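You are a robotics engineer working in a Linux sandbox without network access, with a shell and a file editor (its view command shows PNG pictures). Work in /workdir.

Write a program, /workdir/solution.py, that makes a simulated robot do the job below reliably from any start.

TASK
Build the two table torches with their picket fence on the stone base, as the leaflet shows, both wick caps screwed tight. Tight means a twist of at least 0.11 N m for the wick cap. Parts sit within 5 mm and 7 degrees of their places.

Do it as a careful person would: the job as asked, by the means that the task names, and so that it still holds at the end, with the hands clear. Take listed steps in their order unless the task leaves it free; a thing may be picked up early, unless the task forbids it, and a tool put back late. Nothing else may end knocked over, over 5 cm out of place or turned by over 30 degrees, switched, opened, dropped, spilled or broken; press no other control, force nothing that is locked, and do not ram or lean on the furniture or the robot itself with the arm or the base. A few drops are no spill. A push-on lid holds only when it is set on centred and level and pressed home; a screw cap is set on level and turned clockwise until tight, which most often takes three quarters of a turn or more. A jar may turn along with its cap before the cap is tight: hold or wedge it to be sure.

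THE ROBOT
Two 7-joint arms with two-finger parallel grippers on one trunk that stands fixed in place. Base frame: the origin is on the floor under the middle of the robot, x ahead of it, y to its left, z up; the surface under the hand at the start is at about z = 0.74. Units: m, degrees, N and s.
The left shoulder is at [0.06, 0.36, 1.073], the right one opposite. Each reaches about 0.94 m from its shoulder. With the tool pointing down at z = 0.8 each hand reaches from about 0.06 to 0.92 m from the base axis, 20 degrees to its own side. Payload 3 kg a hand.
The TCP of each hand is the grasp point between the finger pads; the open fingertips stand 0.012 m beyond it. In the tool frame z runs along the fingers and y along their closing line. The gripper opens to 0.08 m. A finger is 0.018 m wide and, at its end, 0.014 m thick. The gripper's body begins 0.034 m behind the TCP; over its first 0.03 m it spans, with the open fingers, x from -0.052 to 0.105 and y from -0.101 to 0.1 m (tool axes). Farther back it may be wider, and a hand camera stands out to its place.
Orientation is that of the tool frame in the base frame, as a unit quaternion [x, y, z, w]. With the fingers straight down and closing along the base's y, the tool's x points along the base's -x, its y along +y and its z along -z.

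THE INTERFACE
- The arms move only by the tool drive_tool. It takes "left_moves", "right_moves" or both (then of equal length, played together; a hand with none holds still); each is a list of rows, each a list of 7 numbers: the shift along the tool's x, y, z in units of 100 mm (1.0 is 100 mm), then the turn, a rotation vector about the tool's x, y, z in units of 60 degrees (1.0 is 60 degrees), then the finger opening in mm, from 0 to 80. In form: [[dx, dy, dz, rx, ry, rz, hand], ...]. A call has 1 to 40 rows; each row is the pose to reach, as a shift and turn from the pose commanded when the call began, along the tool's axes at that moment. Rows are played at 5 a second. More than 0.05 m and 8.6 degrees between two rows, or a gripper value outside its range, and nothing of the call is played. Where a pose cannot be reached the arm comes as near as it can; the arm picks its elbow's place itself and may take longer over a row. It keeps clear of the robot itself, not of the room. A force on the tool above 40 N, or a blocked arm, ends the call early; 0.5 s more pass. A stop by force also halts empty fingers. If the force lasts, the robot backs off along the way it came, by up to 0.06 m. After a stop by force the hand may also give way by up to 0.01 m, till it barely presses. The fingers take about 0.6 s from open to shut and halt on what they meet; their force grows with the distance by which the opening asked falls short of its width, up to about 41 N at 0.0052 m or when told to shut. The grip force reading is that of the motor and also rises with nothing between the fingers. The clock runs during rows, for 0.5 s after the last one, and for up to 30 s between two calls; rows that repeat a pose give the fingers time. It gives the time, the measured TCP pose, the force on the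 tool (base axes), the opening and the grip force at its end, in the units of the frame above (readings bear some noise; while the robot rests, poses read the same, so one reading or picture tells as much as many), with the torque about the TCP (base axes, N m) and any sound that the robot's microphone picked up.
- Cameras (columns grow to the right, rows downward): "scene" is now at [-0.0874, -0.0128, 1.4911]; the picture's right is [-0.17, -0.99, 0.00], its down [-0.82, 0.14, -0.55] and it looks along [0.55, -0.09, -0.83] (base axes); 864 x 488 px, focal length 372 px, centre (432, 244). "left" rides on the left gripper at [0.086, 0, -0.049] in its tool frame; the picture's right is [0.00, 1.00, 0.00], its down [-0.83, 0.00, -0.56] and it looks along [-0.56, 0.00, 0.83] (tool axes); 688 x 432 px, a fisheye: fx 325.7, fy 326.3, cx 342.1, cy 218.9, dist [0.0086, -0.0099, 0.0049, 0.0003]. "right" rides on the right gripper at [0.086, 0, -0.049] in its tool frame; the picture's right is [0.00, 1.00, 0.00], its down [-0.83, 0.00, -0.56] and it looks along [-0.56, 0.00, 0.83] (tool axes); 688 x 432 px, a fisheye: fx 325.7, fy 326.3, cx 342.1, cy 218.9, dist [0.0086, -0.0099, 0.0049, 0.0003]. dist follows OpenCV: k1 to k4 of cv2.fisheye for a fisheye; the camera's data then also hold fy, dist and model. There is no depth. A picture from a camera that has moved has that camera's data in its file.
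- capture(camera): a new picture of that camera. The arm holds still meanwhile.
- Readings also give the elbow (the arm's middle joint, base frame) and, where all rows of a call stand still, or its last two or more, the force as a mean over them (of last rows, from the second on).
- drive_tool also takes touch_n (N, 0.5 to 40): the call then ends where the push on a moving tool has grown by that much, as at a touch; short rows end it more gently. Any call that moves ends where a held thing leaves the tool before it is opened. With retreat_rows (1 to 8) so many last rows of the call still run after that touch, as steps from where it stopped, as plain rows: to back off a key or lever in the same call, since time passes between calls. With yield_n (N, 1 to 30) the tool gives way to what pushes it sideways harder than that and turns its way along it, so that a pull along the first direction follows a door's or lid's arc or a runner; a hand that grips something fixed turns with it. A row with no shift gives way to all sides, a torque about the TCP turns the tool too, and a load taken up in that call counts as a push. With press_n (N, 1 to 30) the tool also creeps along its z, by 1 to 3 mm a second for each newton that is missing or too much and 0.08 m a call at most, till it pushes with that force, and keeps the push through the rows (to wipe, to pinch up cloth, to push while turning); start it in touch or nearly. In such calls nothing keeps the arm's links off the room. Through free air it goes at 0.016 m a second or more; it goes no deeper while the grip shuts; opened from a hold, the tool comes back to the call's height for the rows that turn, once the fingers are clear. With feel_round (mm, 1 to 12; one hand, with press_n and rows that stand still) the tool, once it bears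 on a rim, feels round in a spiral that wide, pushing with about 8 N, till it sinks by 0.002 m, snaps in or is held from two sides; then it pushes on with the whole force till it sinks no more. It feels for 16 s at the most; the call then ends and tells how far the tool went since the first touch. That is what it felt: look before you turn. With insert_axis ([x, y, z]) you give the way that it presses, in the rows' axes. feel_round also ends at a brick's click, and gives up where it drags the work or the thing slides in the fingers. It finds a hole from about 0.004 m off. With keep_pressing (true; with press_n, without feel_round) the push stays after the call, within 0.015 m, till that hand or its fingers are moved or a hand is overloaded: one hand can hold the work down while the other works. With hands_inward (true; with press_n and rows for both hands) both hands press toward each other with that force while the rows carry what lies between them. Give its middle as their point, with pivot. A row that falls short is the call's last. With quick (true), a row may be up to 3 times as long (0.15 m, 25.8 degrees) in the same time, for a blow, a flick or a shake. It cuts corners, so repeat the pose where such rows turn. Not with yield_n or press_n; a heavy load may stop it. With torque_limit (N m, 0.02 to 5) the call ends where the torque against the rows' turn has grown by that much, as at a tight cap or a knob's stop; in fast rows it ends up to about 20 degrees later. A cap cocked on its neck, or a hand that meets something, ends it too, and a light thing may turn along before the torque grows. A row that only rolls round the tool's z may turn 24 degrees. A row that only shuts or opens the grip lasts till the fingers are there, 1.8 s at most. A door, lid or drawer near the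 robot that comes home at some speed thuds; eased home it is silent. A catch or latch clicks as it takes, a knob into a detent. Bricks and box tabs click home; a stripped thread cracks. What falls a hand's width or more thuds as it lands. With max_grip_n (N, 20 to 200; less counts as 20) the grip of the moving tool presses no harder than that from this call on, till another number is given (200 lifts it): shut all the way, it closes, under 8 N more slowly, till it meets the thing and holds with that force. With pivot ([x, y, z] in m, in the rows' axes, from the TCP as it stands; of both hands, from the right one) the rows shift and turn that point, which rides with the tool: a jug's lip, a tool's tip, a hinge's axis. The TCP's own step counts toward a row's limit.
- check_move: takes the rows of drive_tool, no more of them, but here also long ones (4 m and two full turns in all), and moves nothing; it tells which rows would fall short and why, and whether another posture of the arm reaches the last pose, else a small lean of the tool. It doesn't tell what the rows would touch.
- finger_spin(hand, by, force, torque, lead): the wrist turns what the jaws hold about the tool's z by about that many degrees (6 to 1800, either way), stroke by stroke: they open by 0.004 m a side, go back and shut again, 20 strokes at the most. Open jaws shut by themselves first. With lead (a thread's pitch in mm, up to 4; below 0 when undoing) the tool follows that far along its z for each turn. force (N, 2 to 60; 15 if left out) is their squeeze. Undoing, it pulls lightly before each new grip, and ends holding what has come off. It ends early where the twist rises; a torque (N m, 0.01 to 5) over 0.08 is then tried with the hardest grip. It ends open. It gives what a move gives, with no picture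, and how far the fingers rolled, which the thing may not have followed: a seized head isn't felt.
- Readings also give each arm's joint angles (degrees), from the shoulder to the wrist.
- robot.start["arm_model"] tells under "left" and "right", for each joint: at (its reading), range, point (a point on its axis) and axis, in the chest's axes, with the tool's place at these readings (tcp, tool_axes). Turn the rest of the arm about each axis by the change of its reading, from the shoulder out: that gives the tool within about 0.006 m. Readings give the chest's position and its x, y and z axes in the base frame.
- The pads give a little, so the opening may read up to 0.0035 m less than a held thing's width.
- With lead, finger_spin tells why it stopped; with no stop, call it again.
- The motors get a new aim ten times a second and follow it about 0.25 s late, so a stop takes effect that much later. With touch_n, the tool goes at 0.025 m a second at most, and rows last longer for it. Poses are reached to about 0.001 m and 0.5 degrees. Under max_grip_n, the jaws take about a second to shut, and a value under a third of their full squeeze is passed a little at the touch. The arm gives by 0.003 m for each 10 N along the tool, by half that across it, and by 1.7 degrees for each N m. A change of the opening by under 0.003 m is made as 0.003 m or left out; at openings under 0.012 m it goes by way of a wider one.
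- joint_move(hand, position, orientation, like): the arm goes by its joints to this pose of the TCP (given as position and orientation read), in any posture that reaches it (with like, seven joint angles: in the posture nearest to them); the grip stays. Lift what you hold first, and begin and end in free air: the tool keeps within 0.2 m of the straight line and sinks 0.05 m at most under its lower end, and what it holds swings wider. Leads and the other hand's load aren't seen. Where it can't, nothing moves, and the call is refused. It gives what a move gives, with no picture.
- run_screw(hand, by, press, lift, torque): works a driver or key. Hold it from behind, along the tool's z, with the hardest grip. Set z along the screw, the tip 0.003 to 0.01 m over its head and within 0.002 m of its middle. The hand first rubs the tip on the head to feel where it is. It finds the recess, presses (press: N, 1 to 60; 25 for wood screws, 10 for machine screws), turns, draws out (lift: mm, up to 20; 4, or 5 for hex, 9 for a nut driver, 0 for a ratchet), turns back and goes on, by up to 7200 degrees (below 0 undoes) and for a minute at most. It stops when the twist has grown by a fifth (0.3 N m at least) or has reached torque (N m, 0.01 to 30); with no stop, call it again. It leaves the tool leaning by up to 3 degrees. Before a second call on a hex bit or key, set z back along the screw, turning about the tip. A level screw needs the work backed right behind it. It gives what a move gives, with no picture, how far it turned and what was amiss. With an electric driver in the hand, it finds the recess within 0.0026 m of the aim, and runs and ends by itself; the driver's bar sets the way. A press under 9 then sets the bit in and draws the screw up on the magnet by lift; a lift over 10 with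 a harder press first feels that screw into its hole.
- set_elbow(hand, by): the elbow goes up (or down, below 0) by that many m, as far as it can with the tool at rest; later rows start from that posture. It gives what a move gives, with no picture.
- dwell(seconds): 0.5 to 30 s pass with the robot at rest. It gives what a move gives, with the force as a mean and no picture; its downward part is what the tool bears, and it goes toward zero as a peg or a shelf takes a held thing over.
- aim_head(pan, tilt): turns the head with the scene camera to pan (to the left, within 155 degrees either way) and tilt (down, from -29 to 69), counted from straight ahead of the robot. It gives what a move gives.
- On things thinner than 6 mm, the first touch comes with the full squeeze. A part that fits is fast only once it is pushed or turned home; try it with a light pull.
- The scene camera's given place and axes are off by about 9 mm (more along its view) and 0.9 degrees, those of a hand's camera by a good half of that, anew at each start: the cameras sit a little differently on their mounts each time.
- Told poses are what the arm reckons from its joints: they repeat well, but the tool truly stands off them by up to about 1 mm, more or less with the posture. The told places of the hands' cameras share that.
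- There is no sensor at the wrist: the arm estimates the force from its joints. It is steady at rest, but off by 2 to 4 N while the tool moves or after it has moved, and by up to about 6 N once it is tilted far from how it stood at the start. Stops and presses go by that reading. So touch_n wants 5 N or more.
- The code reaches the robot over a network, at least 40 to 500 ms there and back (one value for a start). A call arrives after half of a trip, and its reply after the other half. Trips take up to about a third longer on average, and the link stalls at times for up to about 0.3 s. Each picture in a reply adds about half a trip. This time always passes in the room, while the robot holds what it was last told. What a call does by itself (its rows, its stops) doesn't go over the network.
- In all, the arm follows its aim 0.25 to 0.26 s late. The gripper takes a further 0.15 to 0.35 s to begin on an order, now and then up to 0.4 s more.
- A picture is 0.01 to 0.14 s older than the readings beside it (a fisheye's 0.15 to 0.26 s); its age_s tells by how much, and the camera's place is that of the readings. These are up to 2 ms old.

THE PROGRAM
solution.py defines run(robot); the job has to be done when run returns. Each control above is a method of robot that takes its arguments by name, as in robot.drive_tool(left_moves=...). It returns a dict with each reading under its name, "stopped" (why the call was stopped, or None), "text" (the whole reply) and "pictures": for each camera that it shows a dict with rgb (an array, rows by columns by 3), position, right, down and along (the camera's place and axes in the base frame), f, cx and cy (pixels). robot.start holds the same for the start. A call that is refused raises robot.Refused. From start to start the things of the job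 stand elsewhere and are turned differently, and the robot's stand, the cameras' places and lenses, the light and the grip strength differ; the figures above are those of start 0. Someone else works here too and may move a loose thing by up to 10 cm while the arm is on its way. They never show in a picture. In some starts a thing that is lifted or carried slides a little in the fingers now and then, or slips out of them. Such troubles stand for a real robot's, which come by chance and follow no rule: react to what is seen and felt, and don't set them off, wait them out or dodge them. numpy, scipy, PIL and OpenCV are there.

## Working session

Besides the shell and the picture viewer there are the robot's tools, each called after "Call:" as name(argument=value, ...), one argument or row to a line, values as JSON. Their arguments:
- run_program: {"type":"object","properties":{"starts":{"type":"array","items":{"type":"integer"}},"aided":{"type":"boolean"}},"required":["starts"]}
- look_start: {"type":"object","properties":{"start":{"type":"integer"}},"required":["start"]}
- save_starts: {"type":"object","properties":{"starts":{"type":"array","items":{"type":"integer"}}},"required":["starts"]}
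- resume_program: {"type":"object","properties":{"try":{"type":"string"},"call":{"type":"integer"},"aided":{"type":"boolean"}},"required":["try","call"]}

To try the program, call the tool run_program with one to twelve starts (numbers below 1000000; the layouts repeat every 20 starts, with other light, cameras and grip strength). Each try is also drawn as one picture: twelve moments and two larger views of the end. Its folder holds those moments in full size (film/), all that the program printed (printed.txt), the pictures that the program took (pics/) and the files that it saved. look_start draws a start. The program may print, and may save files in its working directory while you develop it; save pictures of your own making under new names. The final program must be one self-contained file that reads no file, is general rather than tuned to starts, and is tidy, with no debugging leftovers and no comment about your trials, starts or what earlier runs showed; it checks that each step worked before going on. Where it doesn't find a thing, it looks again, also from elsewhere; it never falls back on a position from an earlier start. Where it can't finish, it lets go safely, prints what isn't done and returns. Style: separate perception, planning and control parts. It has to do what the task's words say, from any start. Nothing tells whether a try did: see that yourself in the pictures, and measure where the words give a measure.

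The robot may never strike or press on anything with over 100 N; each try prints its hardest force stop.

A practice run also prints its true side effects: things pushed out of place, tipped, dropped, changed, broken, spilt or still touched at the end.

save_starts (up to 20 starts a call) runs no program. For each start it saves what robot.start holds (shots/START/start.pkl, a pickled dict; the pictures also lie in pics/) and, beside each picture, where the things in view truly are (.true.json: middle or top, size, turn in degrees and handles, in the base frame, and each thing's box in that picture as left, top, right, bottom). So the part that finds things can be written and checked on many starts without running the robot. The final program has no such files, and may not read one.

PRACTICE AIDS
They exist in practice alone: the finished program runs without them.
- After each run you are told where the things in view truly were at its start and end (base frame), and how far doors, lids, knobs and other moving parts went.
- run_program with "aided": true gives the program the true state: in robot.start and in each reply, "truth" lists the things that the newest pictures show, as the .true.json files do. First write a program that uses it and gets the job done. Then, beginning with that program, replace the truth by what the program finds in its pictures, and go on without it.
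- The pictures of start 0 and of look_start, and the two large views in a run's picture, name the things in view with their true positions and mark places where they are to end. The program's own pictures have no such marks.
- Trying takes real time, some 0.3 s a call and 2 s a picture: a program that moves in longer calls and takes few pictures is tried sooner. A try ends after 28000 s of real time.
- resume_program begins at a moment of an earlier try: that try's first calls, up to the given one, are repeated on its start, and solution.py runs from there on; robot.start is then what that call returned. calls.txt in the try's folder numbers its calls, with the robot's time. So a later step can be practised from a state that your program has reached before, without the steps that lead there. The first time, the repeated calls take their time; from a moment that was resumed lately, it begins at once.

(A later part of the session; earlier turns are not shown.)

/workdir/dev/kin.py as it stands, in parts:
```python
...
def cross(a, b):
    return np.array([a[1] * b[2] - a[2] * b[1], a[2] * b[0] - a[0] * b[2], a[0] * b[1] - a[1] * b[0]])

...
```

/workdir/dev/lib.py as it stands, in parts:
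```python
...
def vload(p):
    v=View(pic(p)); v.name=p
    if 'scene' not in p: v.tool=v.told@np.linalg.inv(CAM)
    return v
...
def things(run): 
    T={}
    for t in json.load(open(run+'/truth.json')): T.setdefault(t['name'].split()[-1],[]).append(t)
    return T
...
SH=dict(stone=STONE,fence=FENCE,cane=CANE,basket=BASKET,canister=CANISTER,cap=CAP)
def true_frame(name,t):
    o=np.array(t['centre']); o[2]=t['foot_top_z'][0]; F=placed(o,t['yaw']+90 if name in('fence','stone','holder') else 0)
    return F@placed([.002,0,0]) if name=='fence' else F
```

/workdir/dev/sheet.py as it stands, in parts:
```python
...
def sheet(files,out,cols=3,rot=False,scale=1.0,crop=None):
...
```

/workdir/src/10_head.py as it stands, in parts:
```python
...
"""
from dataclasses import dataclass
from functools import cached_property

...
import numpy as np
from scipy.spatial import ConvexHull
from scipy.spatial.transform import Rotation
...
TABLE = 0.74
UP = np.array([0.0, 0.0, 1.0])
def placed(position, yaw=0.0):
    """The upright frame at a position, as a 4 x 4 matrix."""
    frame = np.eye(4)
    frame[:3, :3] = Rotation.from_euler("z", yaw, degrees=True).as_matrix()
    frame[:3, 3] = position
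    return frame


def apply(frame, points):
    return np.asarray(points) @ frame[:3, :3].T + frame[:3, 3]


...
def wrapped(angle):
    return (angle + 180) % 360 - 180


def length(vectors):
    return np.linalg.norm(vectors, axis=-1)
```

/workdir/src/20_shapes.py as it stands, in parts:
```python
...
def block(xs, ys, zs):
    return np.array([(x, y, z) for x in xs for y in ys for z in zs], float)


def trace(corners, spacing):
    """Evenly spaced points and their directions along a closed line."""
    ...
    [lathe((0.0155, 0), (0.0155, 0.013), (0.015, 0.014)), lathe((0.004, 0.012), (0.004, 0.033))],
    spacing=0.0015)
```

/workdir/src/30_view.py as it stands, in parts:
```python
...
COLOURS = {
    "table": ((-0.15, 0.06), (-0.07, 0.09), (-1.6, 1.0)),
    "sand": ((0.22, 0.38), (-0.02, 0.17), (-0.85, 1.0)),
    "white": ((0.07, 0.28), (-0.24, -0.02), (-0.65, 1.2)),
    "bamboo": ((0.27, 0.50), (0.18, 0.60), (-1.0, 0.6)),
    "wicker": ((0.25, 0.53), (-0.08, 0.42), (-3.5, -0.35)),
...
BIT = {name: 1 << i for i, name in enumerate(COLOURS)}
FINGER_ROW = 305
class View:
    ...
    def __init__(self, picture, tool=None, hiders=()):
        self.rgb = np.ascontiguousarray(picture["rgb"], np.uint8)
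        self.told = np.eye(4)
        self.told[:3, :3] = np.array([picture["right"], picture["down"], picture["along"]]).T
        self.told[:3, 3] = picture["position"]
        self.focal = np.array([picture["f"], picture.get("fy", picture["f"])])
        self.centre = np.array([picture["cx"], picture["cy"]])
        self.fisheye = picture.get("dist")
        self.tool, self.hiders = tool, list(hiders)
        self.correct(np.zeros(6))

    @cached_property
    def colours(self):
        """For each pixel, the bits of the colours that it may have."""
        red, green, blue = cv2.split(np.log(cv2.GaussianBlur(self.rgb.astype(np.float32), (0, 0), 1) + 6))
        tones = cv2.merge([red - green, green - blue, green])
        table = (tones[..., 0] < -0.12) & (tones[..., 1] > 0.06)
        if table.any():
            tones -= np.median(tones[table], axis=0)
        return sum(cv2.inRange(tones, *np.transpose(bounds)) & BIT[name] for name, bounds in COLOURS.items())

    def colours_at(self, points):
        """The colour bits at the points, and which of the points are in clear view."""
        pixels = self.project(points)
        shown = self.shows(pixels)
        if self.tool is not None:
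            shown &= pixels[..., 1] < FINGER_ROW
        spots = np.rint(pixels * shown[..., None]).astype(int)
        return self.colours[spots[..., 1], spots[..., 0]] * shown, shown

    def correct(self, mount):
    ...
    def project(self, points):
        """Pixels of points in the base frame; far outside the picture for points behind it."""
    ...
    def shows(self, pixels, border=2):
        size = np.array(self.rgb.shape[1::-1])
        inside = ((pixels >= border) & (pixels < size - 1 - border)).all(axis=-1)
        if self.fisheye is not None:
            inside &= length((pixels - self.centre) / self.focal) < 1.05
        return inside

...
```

```bash
cd /workdir; python3 - <<'EOF'
p='src/30_view.py'; s=open(p).read()
s=s.replace('"table": ((-0.15, 0.06), (-0.07, 0.09), (-1.6, 1.0)),','"table": ((-0.15, 0.17), (-0.045, 0.11), (-1.6, 0.7)),')
s=s.replace('''        return sum(cv2.inRange(tones, *np.transpose(bounds)) & BIT[name] for name, bounds in COLOURS.items())
''','''        bits = sum(cv2.inRange(tones, *np.transpose(bounds)) & BIT[name] for name, bounds in COLOURS.items())
        bits[self.rgb[..., 0] > 248] = BIT["sand"] | BIT["white"] | BIT["copper"] | BIT["bamboo"]
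        return bits

    def without(self, things):
        """A copy of this view that does not show the things."""
        view = copy(self)
        view.clear = self.clear.copy()
        for thing in things:
            for piece in thing.shape.pieces:
                pixels = self.project(apply(thing.frame, piece))
                if self.shows(pixels).any():
                    cv2.fillConvexPoly(view.clear, cv2.convexHull(pixels.astype(np.int32)), 0)
        view.clear = cv2.erode(view.clear, np.ones((7, 7), np.uint8))
        return view
''')
s=s.replace('''        shown = self.shows(pixels)
        if self.tool is not None:
            shown &= pixels[..., 1] < FINGER_ROW
        spots = np.rint(pixels * shown[..., None]).astype(int)
        return self.colours[spots[..., 1], spots[..., 0]] * shown, shown
''','''        shown = self.shows(pixels)
        columns, rows = np.moveaxis(np.rint(pixels * shown[..., None]).astype(int), -1, 0)
        shown &= self.clear[rows, columns] > 0
        return self.colours[rows, columns] * shown, shown
''')
s=s.replace('''        self.tool, self.hiders = tool, list(hiders)
''','''        self.tool, self.hiders = tool, list(hiders)
        self.clear = np.ones(self.rgb.shape[:2], np.uint8)
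        if tool is not None:
            self.clear[FINGER_ROW:] = 0
''')
open(p,'w').write(s)
p='src/10_head.py'; s=open(p).read()
s=s.replace("from dataclasses import dataclass\n","from copy import copy\nfrom dataclasses import dataclass\n")
s=s.replace("from scipy.spatial import ConvexHull","from scipy.ndimage import binary_erosion\nfrom scipy.spatial import ConvexHull")
open(p,'w').write(s)
p='src/20_shapes.py'; s=open(p).read()
s+='''

@dataclass(eq=False)
class Thing:
    name: str
    shape: Shape
    frame: np.ndarray
    built: bool = False

    @property
    def place(self):
        return self.frame[:3, 3]
'''
open(p,'w').write(s.replace("spacing=0.0015)\n\n\n\n\n@","spacing=0.0015)\n\n\n@"))
EOF
cat > src/40_search.py <<'EOF'
CELL = 0.005
LEVEL = 0.01
PARASOL_RIM = TABLE + 0.28


class Volume:
    """What colours the views show for each cell of a box of space over the table."""

    def __init__(self, views, middle, reach, height):
        xs, ys = (np.arange(c - r, c + r, CELL, dtype=np.float32) for c, r in zip(middle, reach))
        self.ground = np.stack(np.meshgrid(xs, ys, indexing="ij"), axis=-1)
        self.heights = np.arange(LEVEL / 2, height, LEVEL)
        self.bits = np.zeros((len(views), len(self.heights), len(xs), len(ys)), np.uint8)
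        self.seen = np.zeros(self.bits.shape[1:], np.uint8)
        for k, height in enumerate(self.heights):
            points = np.dstack([self.ground, np.full(self.seen[k].shape, TABLE + height, np.float32)])
            for i, view in enumerate(views):
                self.bits[i, k], shown = view.colours_at(points)
                self.seen[k] += shown

    def count(self, colour):
        return (self.bits & BIT[colour] > 0).sum(axis=0, dtype=np.uint8)

    def share(self, colour):
        return self.count(colour) / np.maximum(self.seen, 1).astype(np.float32)

    def table(self):
        """Which cells lie over the table."""
        green = cv2.erode(np.uint8(self.share("table")[0] > 0.5), np.ones((5, 5), np.uint8))
        mask = np.zeros_like(green)
        if green.any():
            cv2.fillConvexPoly(mask, cv2.convexHull(cv2.findNonZero(green)), 1)
        return mask > 0

    def matches(self, shape, yaws, foot=0.0, count=4):
        """The frames at which the shape is most filled with its colour and has the table around it."""
        contrast = self.share(shape.colour) - self.share("table")
        radius = length(shape.corners[:, :2]).max()
        half = int(radius / CELL) + 4
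        steps = np.arange(-half, half + 1) * CELL
        levels = np.flatnonzero(self.heights < foot + shape.height + 0.015)
        z, x, y = np.meshgrid(self.heights[levels] - foot, steps, steps, indexing="ij")
        distance = shape.distance(np.c_[x.ravel(), y.ravel(), z.ravel()]).reshape(x.shape)
        inside = np.clip(0.5 - distance / CELL, 0, 1)
        around = (distance > 0.005) & (distance < 0.016)
        weights = inside / inside.sum() - 0.5 * around / around.sum()
        scores = np.zeros((len(yaws), *self.ground.shape[:2]), np.float32)
        for score, yaw in zip(scores, yaws):
            turn = cv2.getRotationMatrix2D((half, half), float(yaw), 1)
            for k in levels:
                score += cv2.filter2D(contrast[k], -1, cv2.warpAffine(weights[k], turn, weights[k].shape))
        scores[:, ~self.table()] = -1
        found = []
        for _ in range(count):
            i, *cell = np.unravel_index(scores.argmax(), scores.shape)
            place = self.ground[tuple(cell)]
            found.append((float(scores.max()), placed([*place, TABLE + foot], yaws[i])))
            alike = np.abs(wrapped(np.asarray(yaws) - yaws[i])) < 45
            scores[alike[:, None, None] & (length(self.ground - place) < min(radius + 0.01, 0.04))] = -1
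        return found

    def clutter(self):
        """Points on whatever stands on the table: where no view sees through to the table's top."""
        solid = np.logical_and.accumulate(self.count("table") == 0, axis=0) & self.table()
        solid = (solid & (self.seen >= 2))[:, ::2, ::2]
        k, i, j = np.nonzero(solid & ~binary_erosion(solid, border_value=1))
        return np.c_[self.ground[2 * i, 2 * j], TABLE + self.heights[k]]


def parasol_points(views):
    """Points on the rim of the parasol that reaches over the table, and on its canopy."""
    xs, ys = np.meshgrid(np.arange(0.3, 1.4, CELL), np.arange(-0.7, 0.9, CELL))
    plane = np.dstack([xs, ys, np.full(xs.shape, PARASOL_RIM)])
    orange = sum(view.colours_at(plane)[0] & BIT["orange"] > 0 for view in views)
    inner = cv2.morphologyEx(np.uint8(orange > 0), cv2.MORPH_OPEN, np.ones((9, 9), np.uint8)) > 0
    if not inner.any():
        return np.zeros((0, 3))
    corners = plane[inner][ConvexHull(plane[inner][:, :2]).vertices]
    rim, directions = trace(corners, 0.012)
    return np.concatenate([rim + rise * (np.cross(UP, directions) + UP) for rise in (0, 0.02, 0.04, 0.06)])
EOF
cat >> dev/t_search.py <<'EOF'
    th=[Thing(n,SH[n],true_frame(n,x)) for n in SH for x in T[n]]
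    t=time.time(); vol=Volume([v.without(th) for v in V],(c[0]+.02,c[1]),(.26,.68),.3); P=vol.clutter(); 
    g=vol.ground[vol.table()]-c[:2]
    sv=[vload(p) for p in glob.glob(r+'/pics/*scene.png')]; Q=parasol_points(sv); print('  clutter',len(P),g.min(0),g.max(0),len(Q),round(time.time()-t,2))
    im=np.zeros((420,900,3),np.uint8); px=lambda p:(int(450-(p[1]-c[1])*650),int(250-(p[0]-c[0])*650))
    for p in P[np.argsort(P[:,2])]: cv2.circle(im,px(p),3,cv2.applyColorMap(np.uint8([[(p[2]-TABLE)/.3*255]]),cv2.COLORMAP_JET)[0,0].tolist(),-1)
    for p in Q: cv2.circle(im,px(p),1,(0,140,255),-1)
    for p in [(.115,.6),(.126,.314),(.568,-.234)]: cv2.circle(im,px(np.array(p)+c[:2]),5,(255,255,255),1)
    for n,L in T.items():
        for x in L: cv2.polylines(im,[np.array([px(p) for p in apply(placed(x['centre'],x['yaw']),block(*[(-s/2,s/2) for s in x['size'][:2]],(0,))[[0,1,3,2]])])],True,(255,255,255),1)
    IM=globals().get('IM',[])+[im]; sheet(IM,'../view/a.png',cols=2)
EOF
cd dev; python3 t_search.py scene | cut -c1-20 | tr '\n' ' '; python3 t_search.py
```

```text
0 [1.0, 0.66] [0.015 1 [0.98, 0.64] [-0.0 2 [0.96, 0.63] [ 0.0 3 [0.97, 0.61] [-0.0 4 [0.97, 0.63] [-0.  5 [0.96, 0.65] [0.01 6 [0.97, 0.61] [ 0.0 7 [0.98, 0.64] [0.01 8 [0.98, 0.63] [0.02 9 [0.97, 0.63] [0.00 10 [0.97, 0.61] [-0. 11 [0.96, 0.61] [-0. 12 [0.94, 0.62] [0.0 13 [0.96, 0.63] [0.0 14 [0.99, 0.63] [-0. 15 [0.99, 0.63] [-0. 16 [0.96, 0.65] [ 0. 17 [0.91, 0.65] [ 0. 18 [0.95, 0.62] [ 0. 19 [0.98, 0.62] [-0. /workdir/runs/013_start0 0.65
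     fence 0.75 d  3/  1 s0.68 y   1 | 0.59 d378/382 s0.36 y -14 | 0.59 d  4/  1 s0.40 y-180 | 0.58 d563/565 s0.32 y -10 3.06
      cane 0.78 d  3/  1 s0.57 | 0.72 d  1/  1 s0.66 | 0.46 d 22/ 14 s0.59 | 0.43 d 21/ 20 s0.51 0.79
    basket 0.91 d  1/  1 s0.72 | 0.84 d  1/  0 s0.79 | 0.51 d 85/ 83 s0.26 | 0.44 d 80/ 69 s0.27 1.14
  canister 0.90 d  3/  2 s0.79 | 0.80 d  1/  1 s0.74 | 0.30 d 31/ 15 s0.33 | 0.20 d568/571 s0.48 0.76
       cap 1.01 d  3/  1 s0.80 | 0.91 d  1/  2 s0.80 | 0.63 d712/709 s0.40 | 0.61 d683/685 s0.39 0.71
  clutter 3447 [-0.19 -0.53] [0.275 0.62 ] 872 1.2
/workdir/runs/013_start17 0.7
     fence 0.68 d  4/  2 s0.60 y   0 | 0.60 d540/547 s0.37 y-168 | 0.59 d393/395 s0.32 y-162 | 0.58 d272/276 s0.40 y-163 3.4
      cane 0.76 d  3/  0 s0.58 | 0.75 d  3/  3 s0.56 | 0.44 d 24/ 20 s0.60 | 0.41 d 18/ 17 s0.52 0.83
    basket 0.90 d  3/  0 s0.74 | 0.73 d  0/  1 s0.75 | 0.41 d 84/ 83 s0.33 | 0.30 d 36/ 40 s0.33 1.41
  canister 0.96 d  1/  1 s0.93 | 0.92 d  4/  2 s0.90 | 0.31 d 32/ 27 s0.28 | 0.23 d 38/ 38 s0.28 0.91
       cap 1.03 d  4/  2 s0.95 | 0.95 d  5/  3 s0.81 | 0.73 d459/462 s0.39 | 0.67 d518/514 s0.37 0.83
  clutter 3352 [-0.19  -0.535] [0.275 0.615] 1084 1.28
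/workdir/runs/013_start18 0.68
     fence 0.81 d  3/  1 s0.69 y   0 | 0.63 d  5/  0 s0.38 y-180 | 0.58 d500/501 s0.37 y -10 | 0.57 d 38/ 30 s0.54 y   1 3.4
      cane 0.73 d  3/  1 s0.67 | 0.72 d  0/  1 s0.79 | 0.41 d 24/ 16 s0.47 | 0.41 d 21/ 20 s0.52 1.04
    basket 0.95 d  4/  1 s0.70 | 0.88 d  1/  1 s0.79 | 0.42 d 37/ 41 s0.43 | 0.39 d136/136 s0.34 1.15
  canister 0.85 d  4/  1 s0.75 | 0.67 d  4/  3 s0.61 | 0.27 d 35/ 29 s0.22 | 0.20 d457/460 s0.50 0.95
       cap 0.99 d  2/  1 s0.82 | 0.90 d  2/  1 s0.78 | 0.76 d421/421 s0.33 | 0.68 d483/480 s0.46 0.64
  clutter 2519 [-0.185 -0.535] [0.275 0.62 ] 924 1.19
/workdir/runs/013_start4 0.74
     fence 0.66 d  4/  1 s0.65 y  -0 | 0.59 d463/467 s0.29 y 178 | 0.57 d467/463 s0.33 y  -4 | 0.56 d376/381 s0.35 y 176 3.83
      cane 0.72 d  5/  3 s0.60 | 0.72 d  3/  2 s0.66 | 0.42 d 20/ 19 s0.46 | 0.35 d 20/ 19 s0.43 1.1
    basket 1.01 d  3/  1 s0.68 | 0.96 d  3/  2 s0.67 | 0.50 d 84/ 81 s0.32 | 0.34 d100/ 93 s0.29 0.91
  canister 0.96 d  4/  2 s0.74 | 0.94 d  4/  2 s0.90 | 0.32 d 30/  6 s0.45 | 0.22 d205/194 s0.34 0.75
       cap 0.88 d  1/  1 s0.79 | 0.85 d  3/  1 s0.72 | 0.70 d544/545 s0.41 | 0.68 d545/544 s0.33 0.58
  clutter 2057 [-0.19 -0.53] [0.275 0.615] 1052 1.18
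/workdir/runs/013_start5 0.7
     fence 0.74 d  2/  3 s0.59 y  -1 | 0.60 d  4/  3 s0.31 y 179 | 0.60 d435/439 s0.32 y  -6 | 0.57 d545/550 s0.34 y  -3 2.97
      cane 0.65 d  1/  1 s0.55 | 0.63 d  2/  2 s0.58 | 0.29 d230/232 s0.40 | 0.27 d213/212 s0.45 0.91
    basket 0.99 d  3/  1 s0.73 | 0.93 d  1/  2 s0.71 | 0.46 d 37/ 28 s0.44 | 0.38 d196/201 s0.30 1.26
  canister 0.93 d  1/  2 s0.80 | 0.86 d  1/  2 s0.76 | 0.31 d 34/ 24 s0.25 | 0.28 d 31/ 23 s0.24 0.7
       cap 1.04 d  1/  1 s0.82 | 0.98 d  1/  2 s0.75 | 0.76 d349/357 s0.38 | 0.71 d372/372 s0.35 0.7
  clutter 3052 [-0.185 -0.535] [0.275 0.62 ] 1172 1.24
/workdir/runs/013_start7 0.71
     fence 0.64 d  1/  2 s0.72 y  -0 | 0.61 d  7/  1 s0.41 y 180 | 0.56 d585/589 s0.35 y-174 | 0.56 d589/592 s0.34 y   6 3.44
      cane 0.69 d  2/  1 s0.58 | 0.67 d  4/  2 s0.61 | 0.42 d 21/ 20 s0.51 | 0.35 d 25/ 20 s0.44 1.04
    basket 0.91 d  3/  1 s0.76 | 0.83 d  4/  1 s0.67 | 0.46 d118/116 s0.35 | 0.32 d789/780 s0.36 1.54
  canister 0.89 d  2/  2 s0.86 | 0.83 d  3/  1 s0.91 | 0.25 d 30/  7 s0.41 | 0.25 d 34/ 29 s0.19 0.69
       cap 0.99 d  1/  1 s0.86 | 0.98 d  3/  1 s0.87 | 0.70 d173/165 s0.36 | 0.67 d191/193 s0.38 0.8
  clutter 2131 [-0.185 -0.535] [0.275 0.615] 1112 1.23
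/workdir/runs/013_start9 0.69
     fence 0.71 d  3/  2 s0.63 y  -0 | 0.58 d347/350 s0.36 y  25 | 0.57 d408/416 s0.29 y  25 | 0.57 d342/347 s0.37 y-155 3.41
      cane 0.73 d  2/  1 s0.74 | 0.67 d  3/  1 s0.73 | 0.45 d 17/  1 s0.74 | 0.39 d 30/ 33 s0.44 1.09
    basket 1.00 d  3/  2 s0.76 | 0.78 d  4/  1 s0.73 | 0.35 d174/174 s0.30 | 0.31 d 39/ 40 s0.36 1.1
  canister 0.96 d  2/  4 s0.73 | 0.89 d  4/  3 s0.69 | 0.31 d 33/ 23 s0.31 | 0.21 d548/549 s0.51 0.91
       cap 1.03 d  2/  2 s0.80 | 0.91 d  1/  3 s0.69 | 0.65 d257/257 s0.37 | 0.62 d202/195 s0.38 0.92
  clutter 3033 [-0.185 -0.535] [0.275 0.61 ] 960 1.19
```

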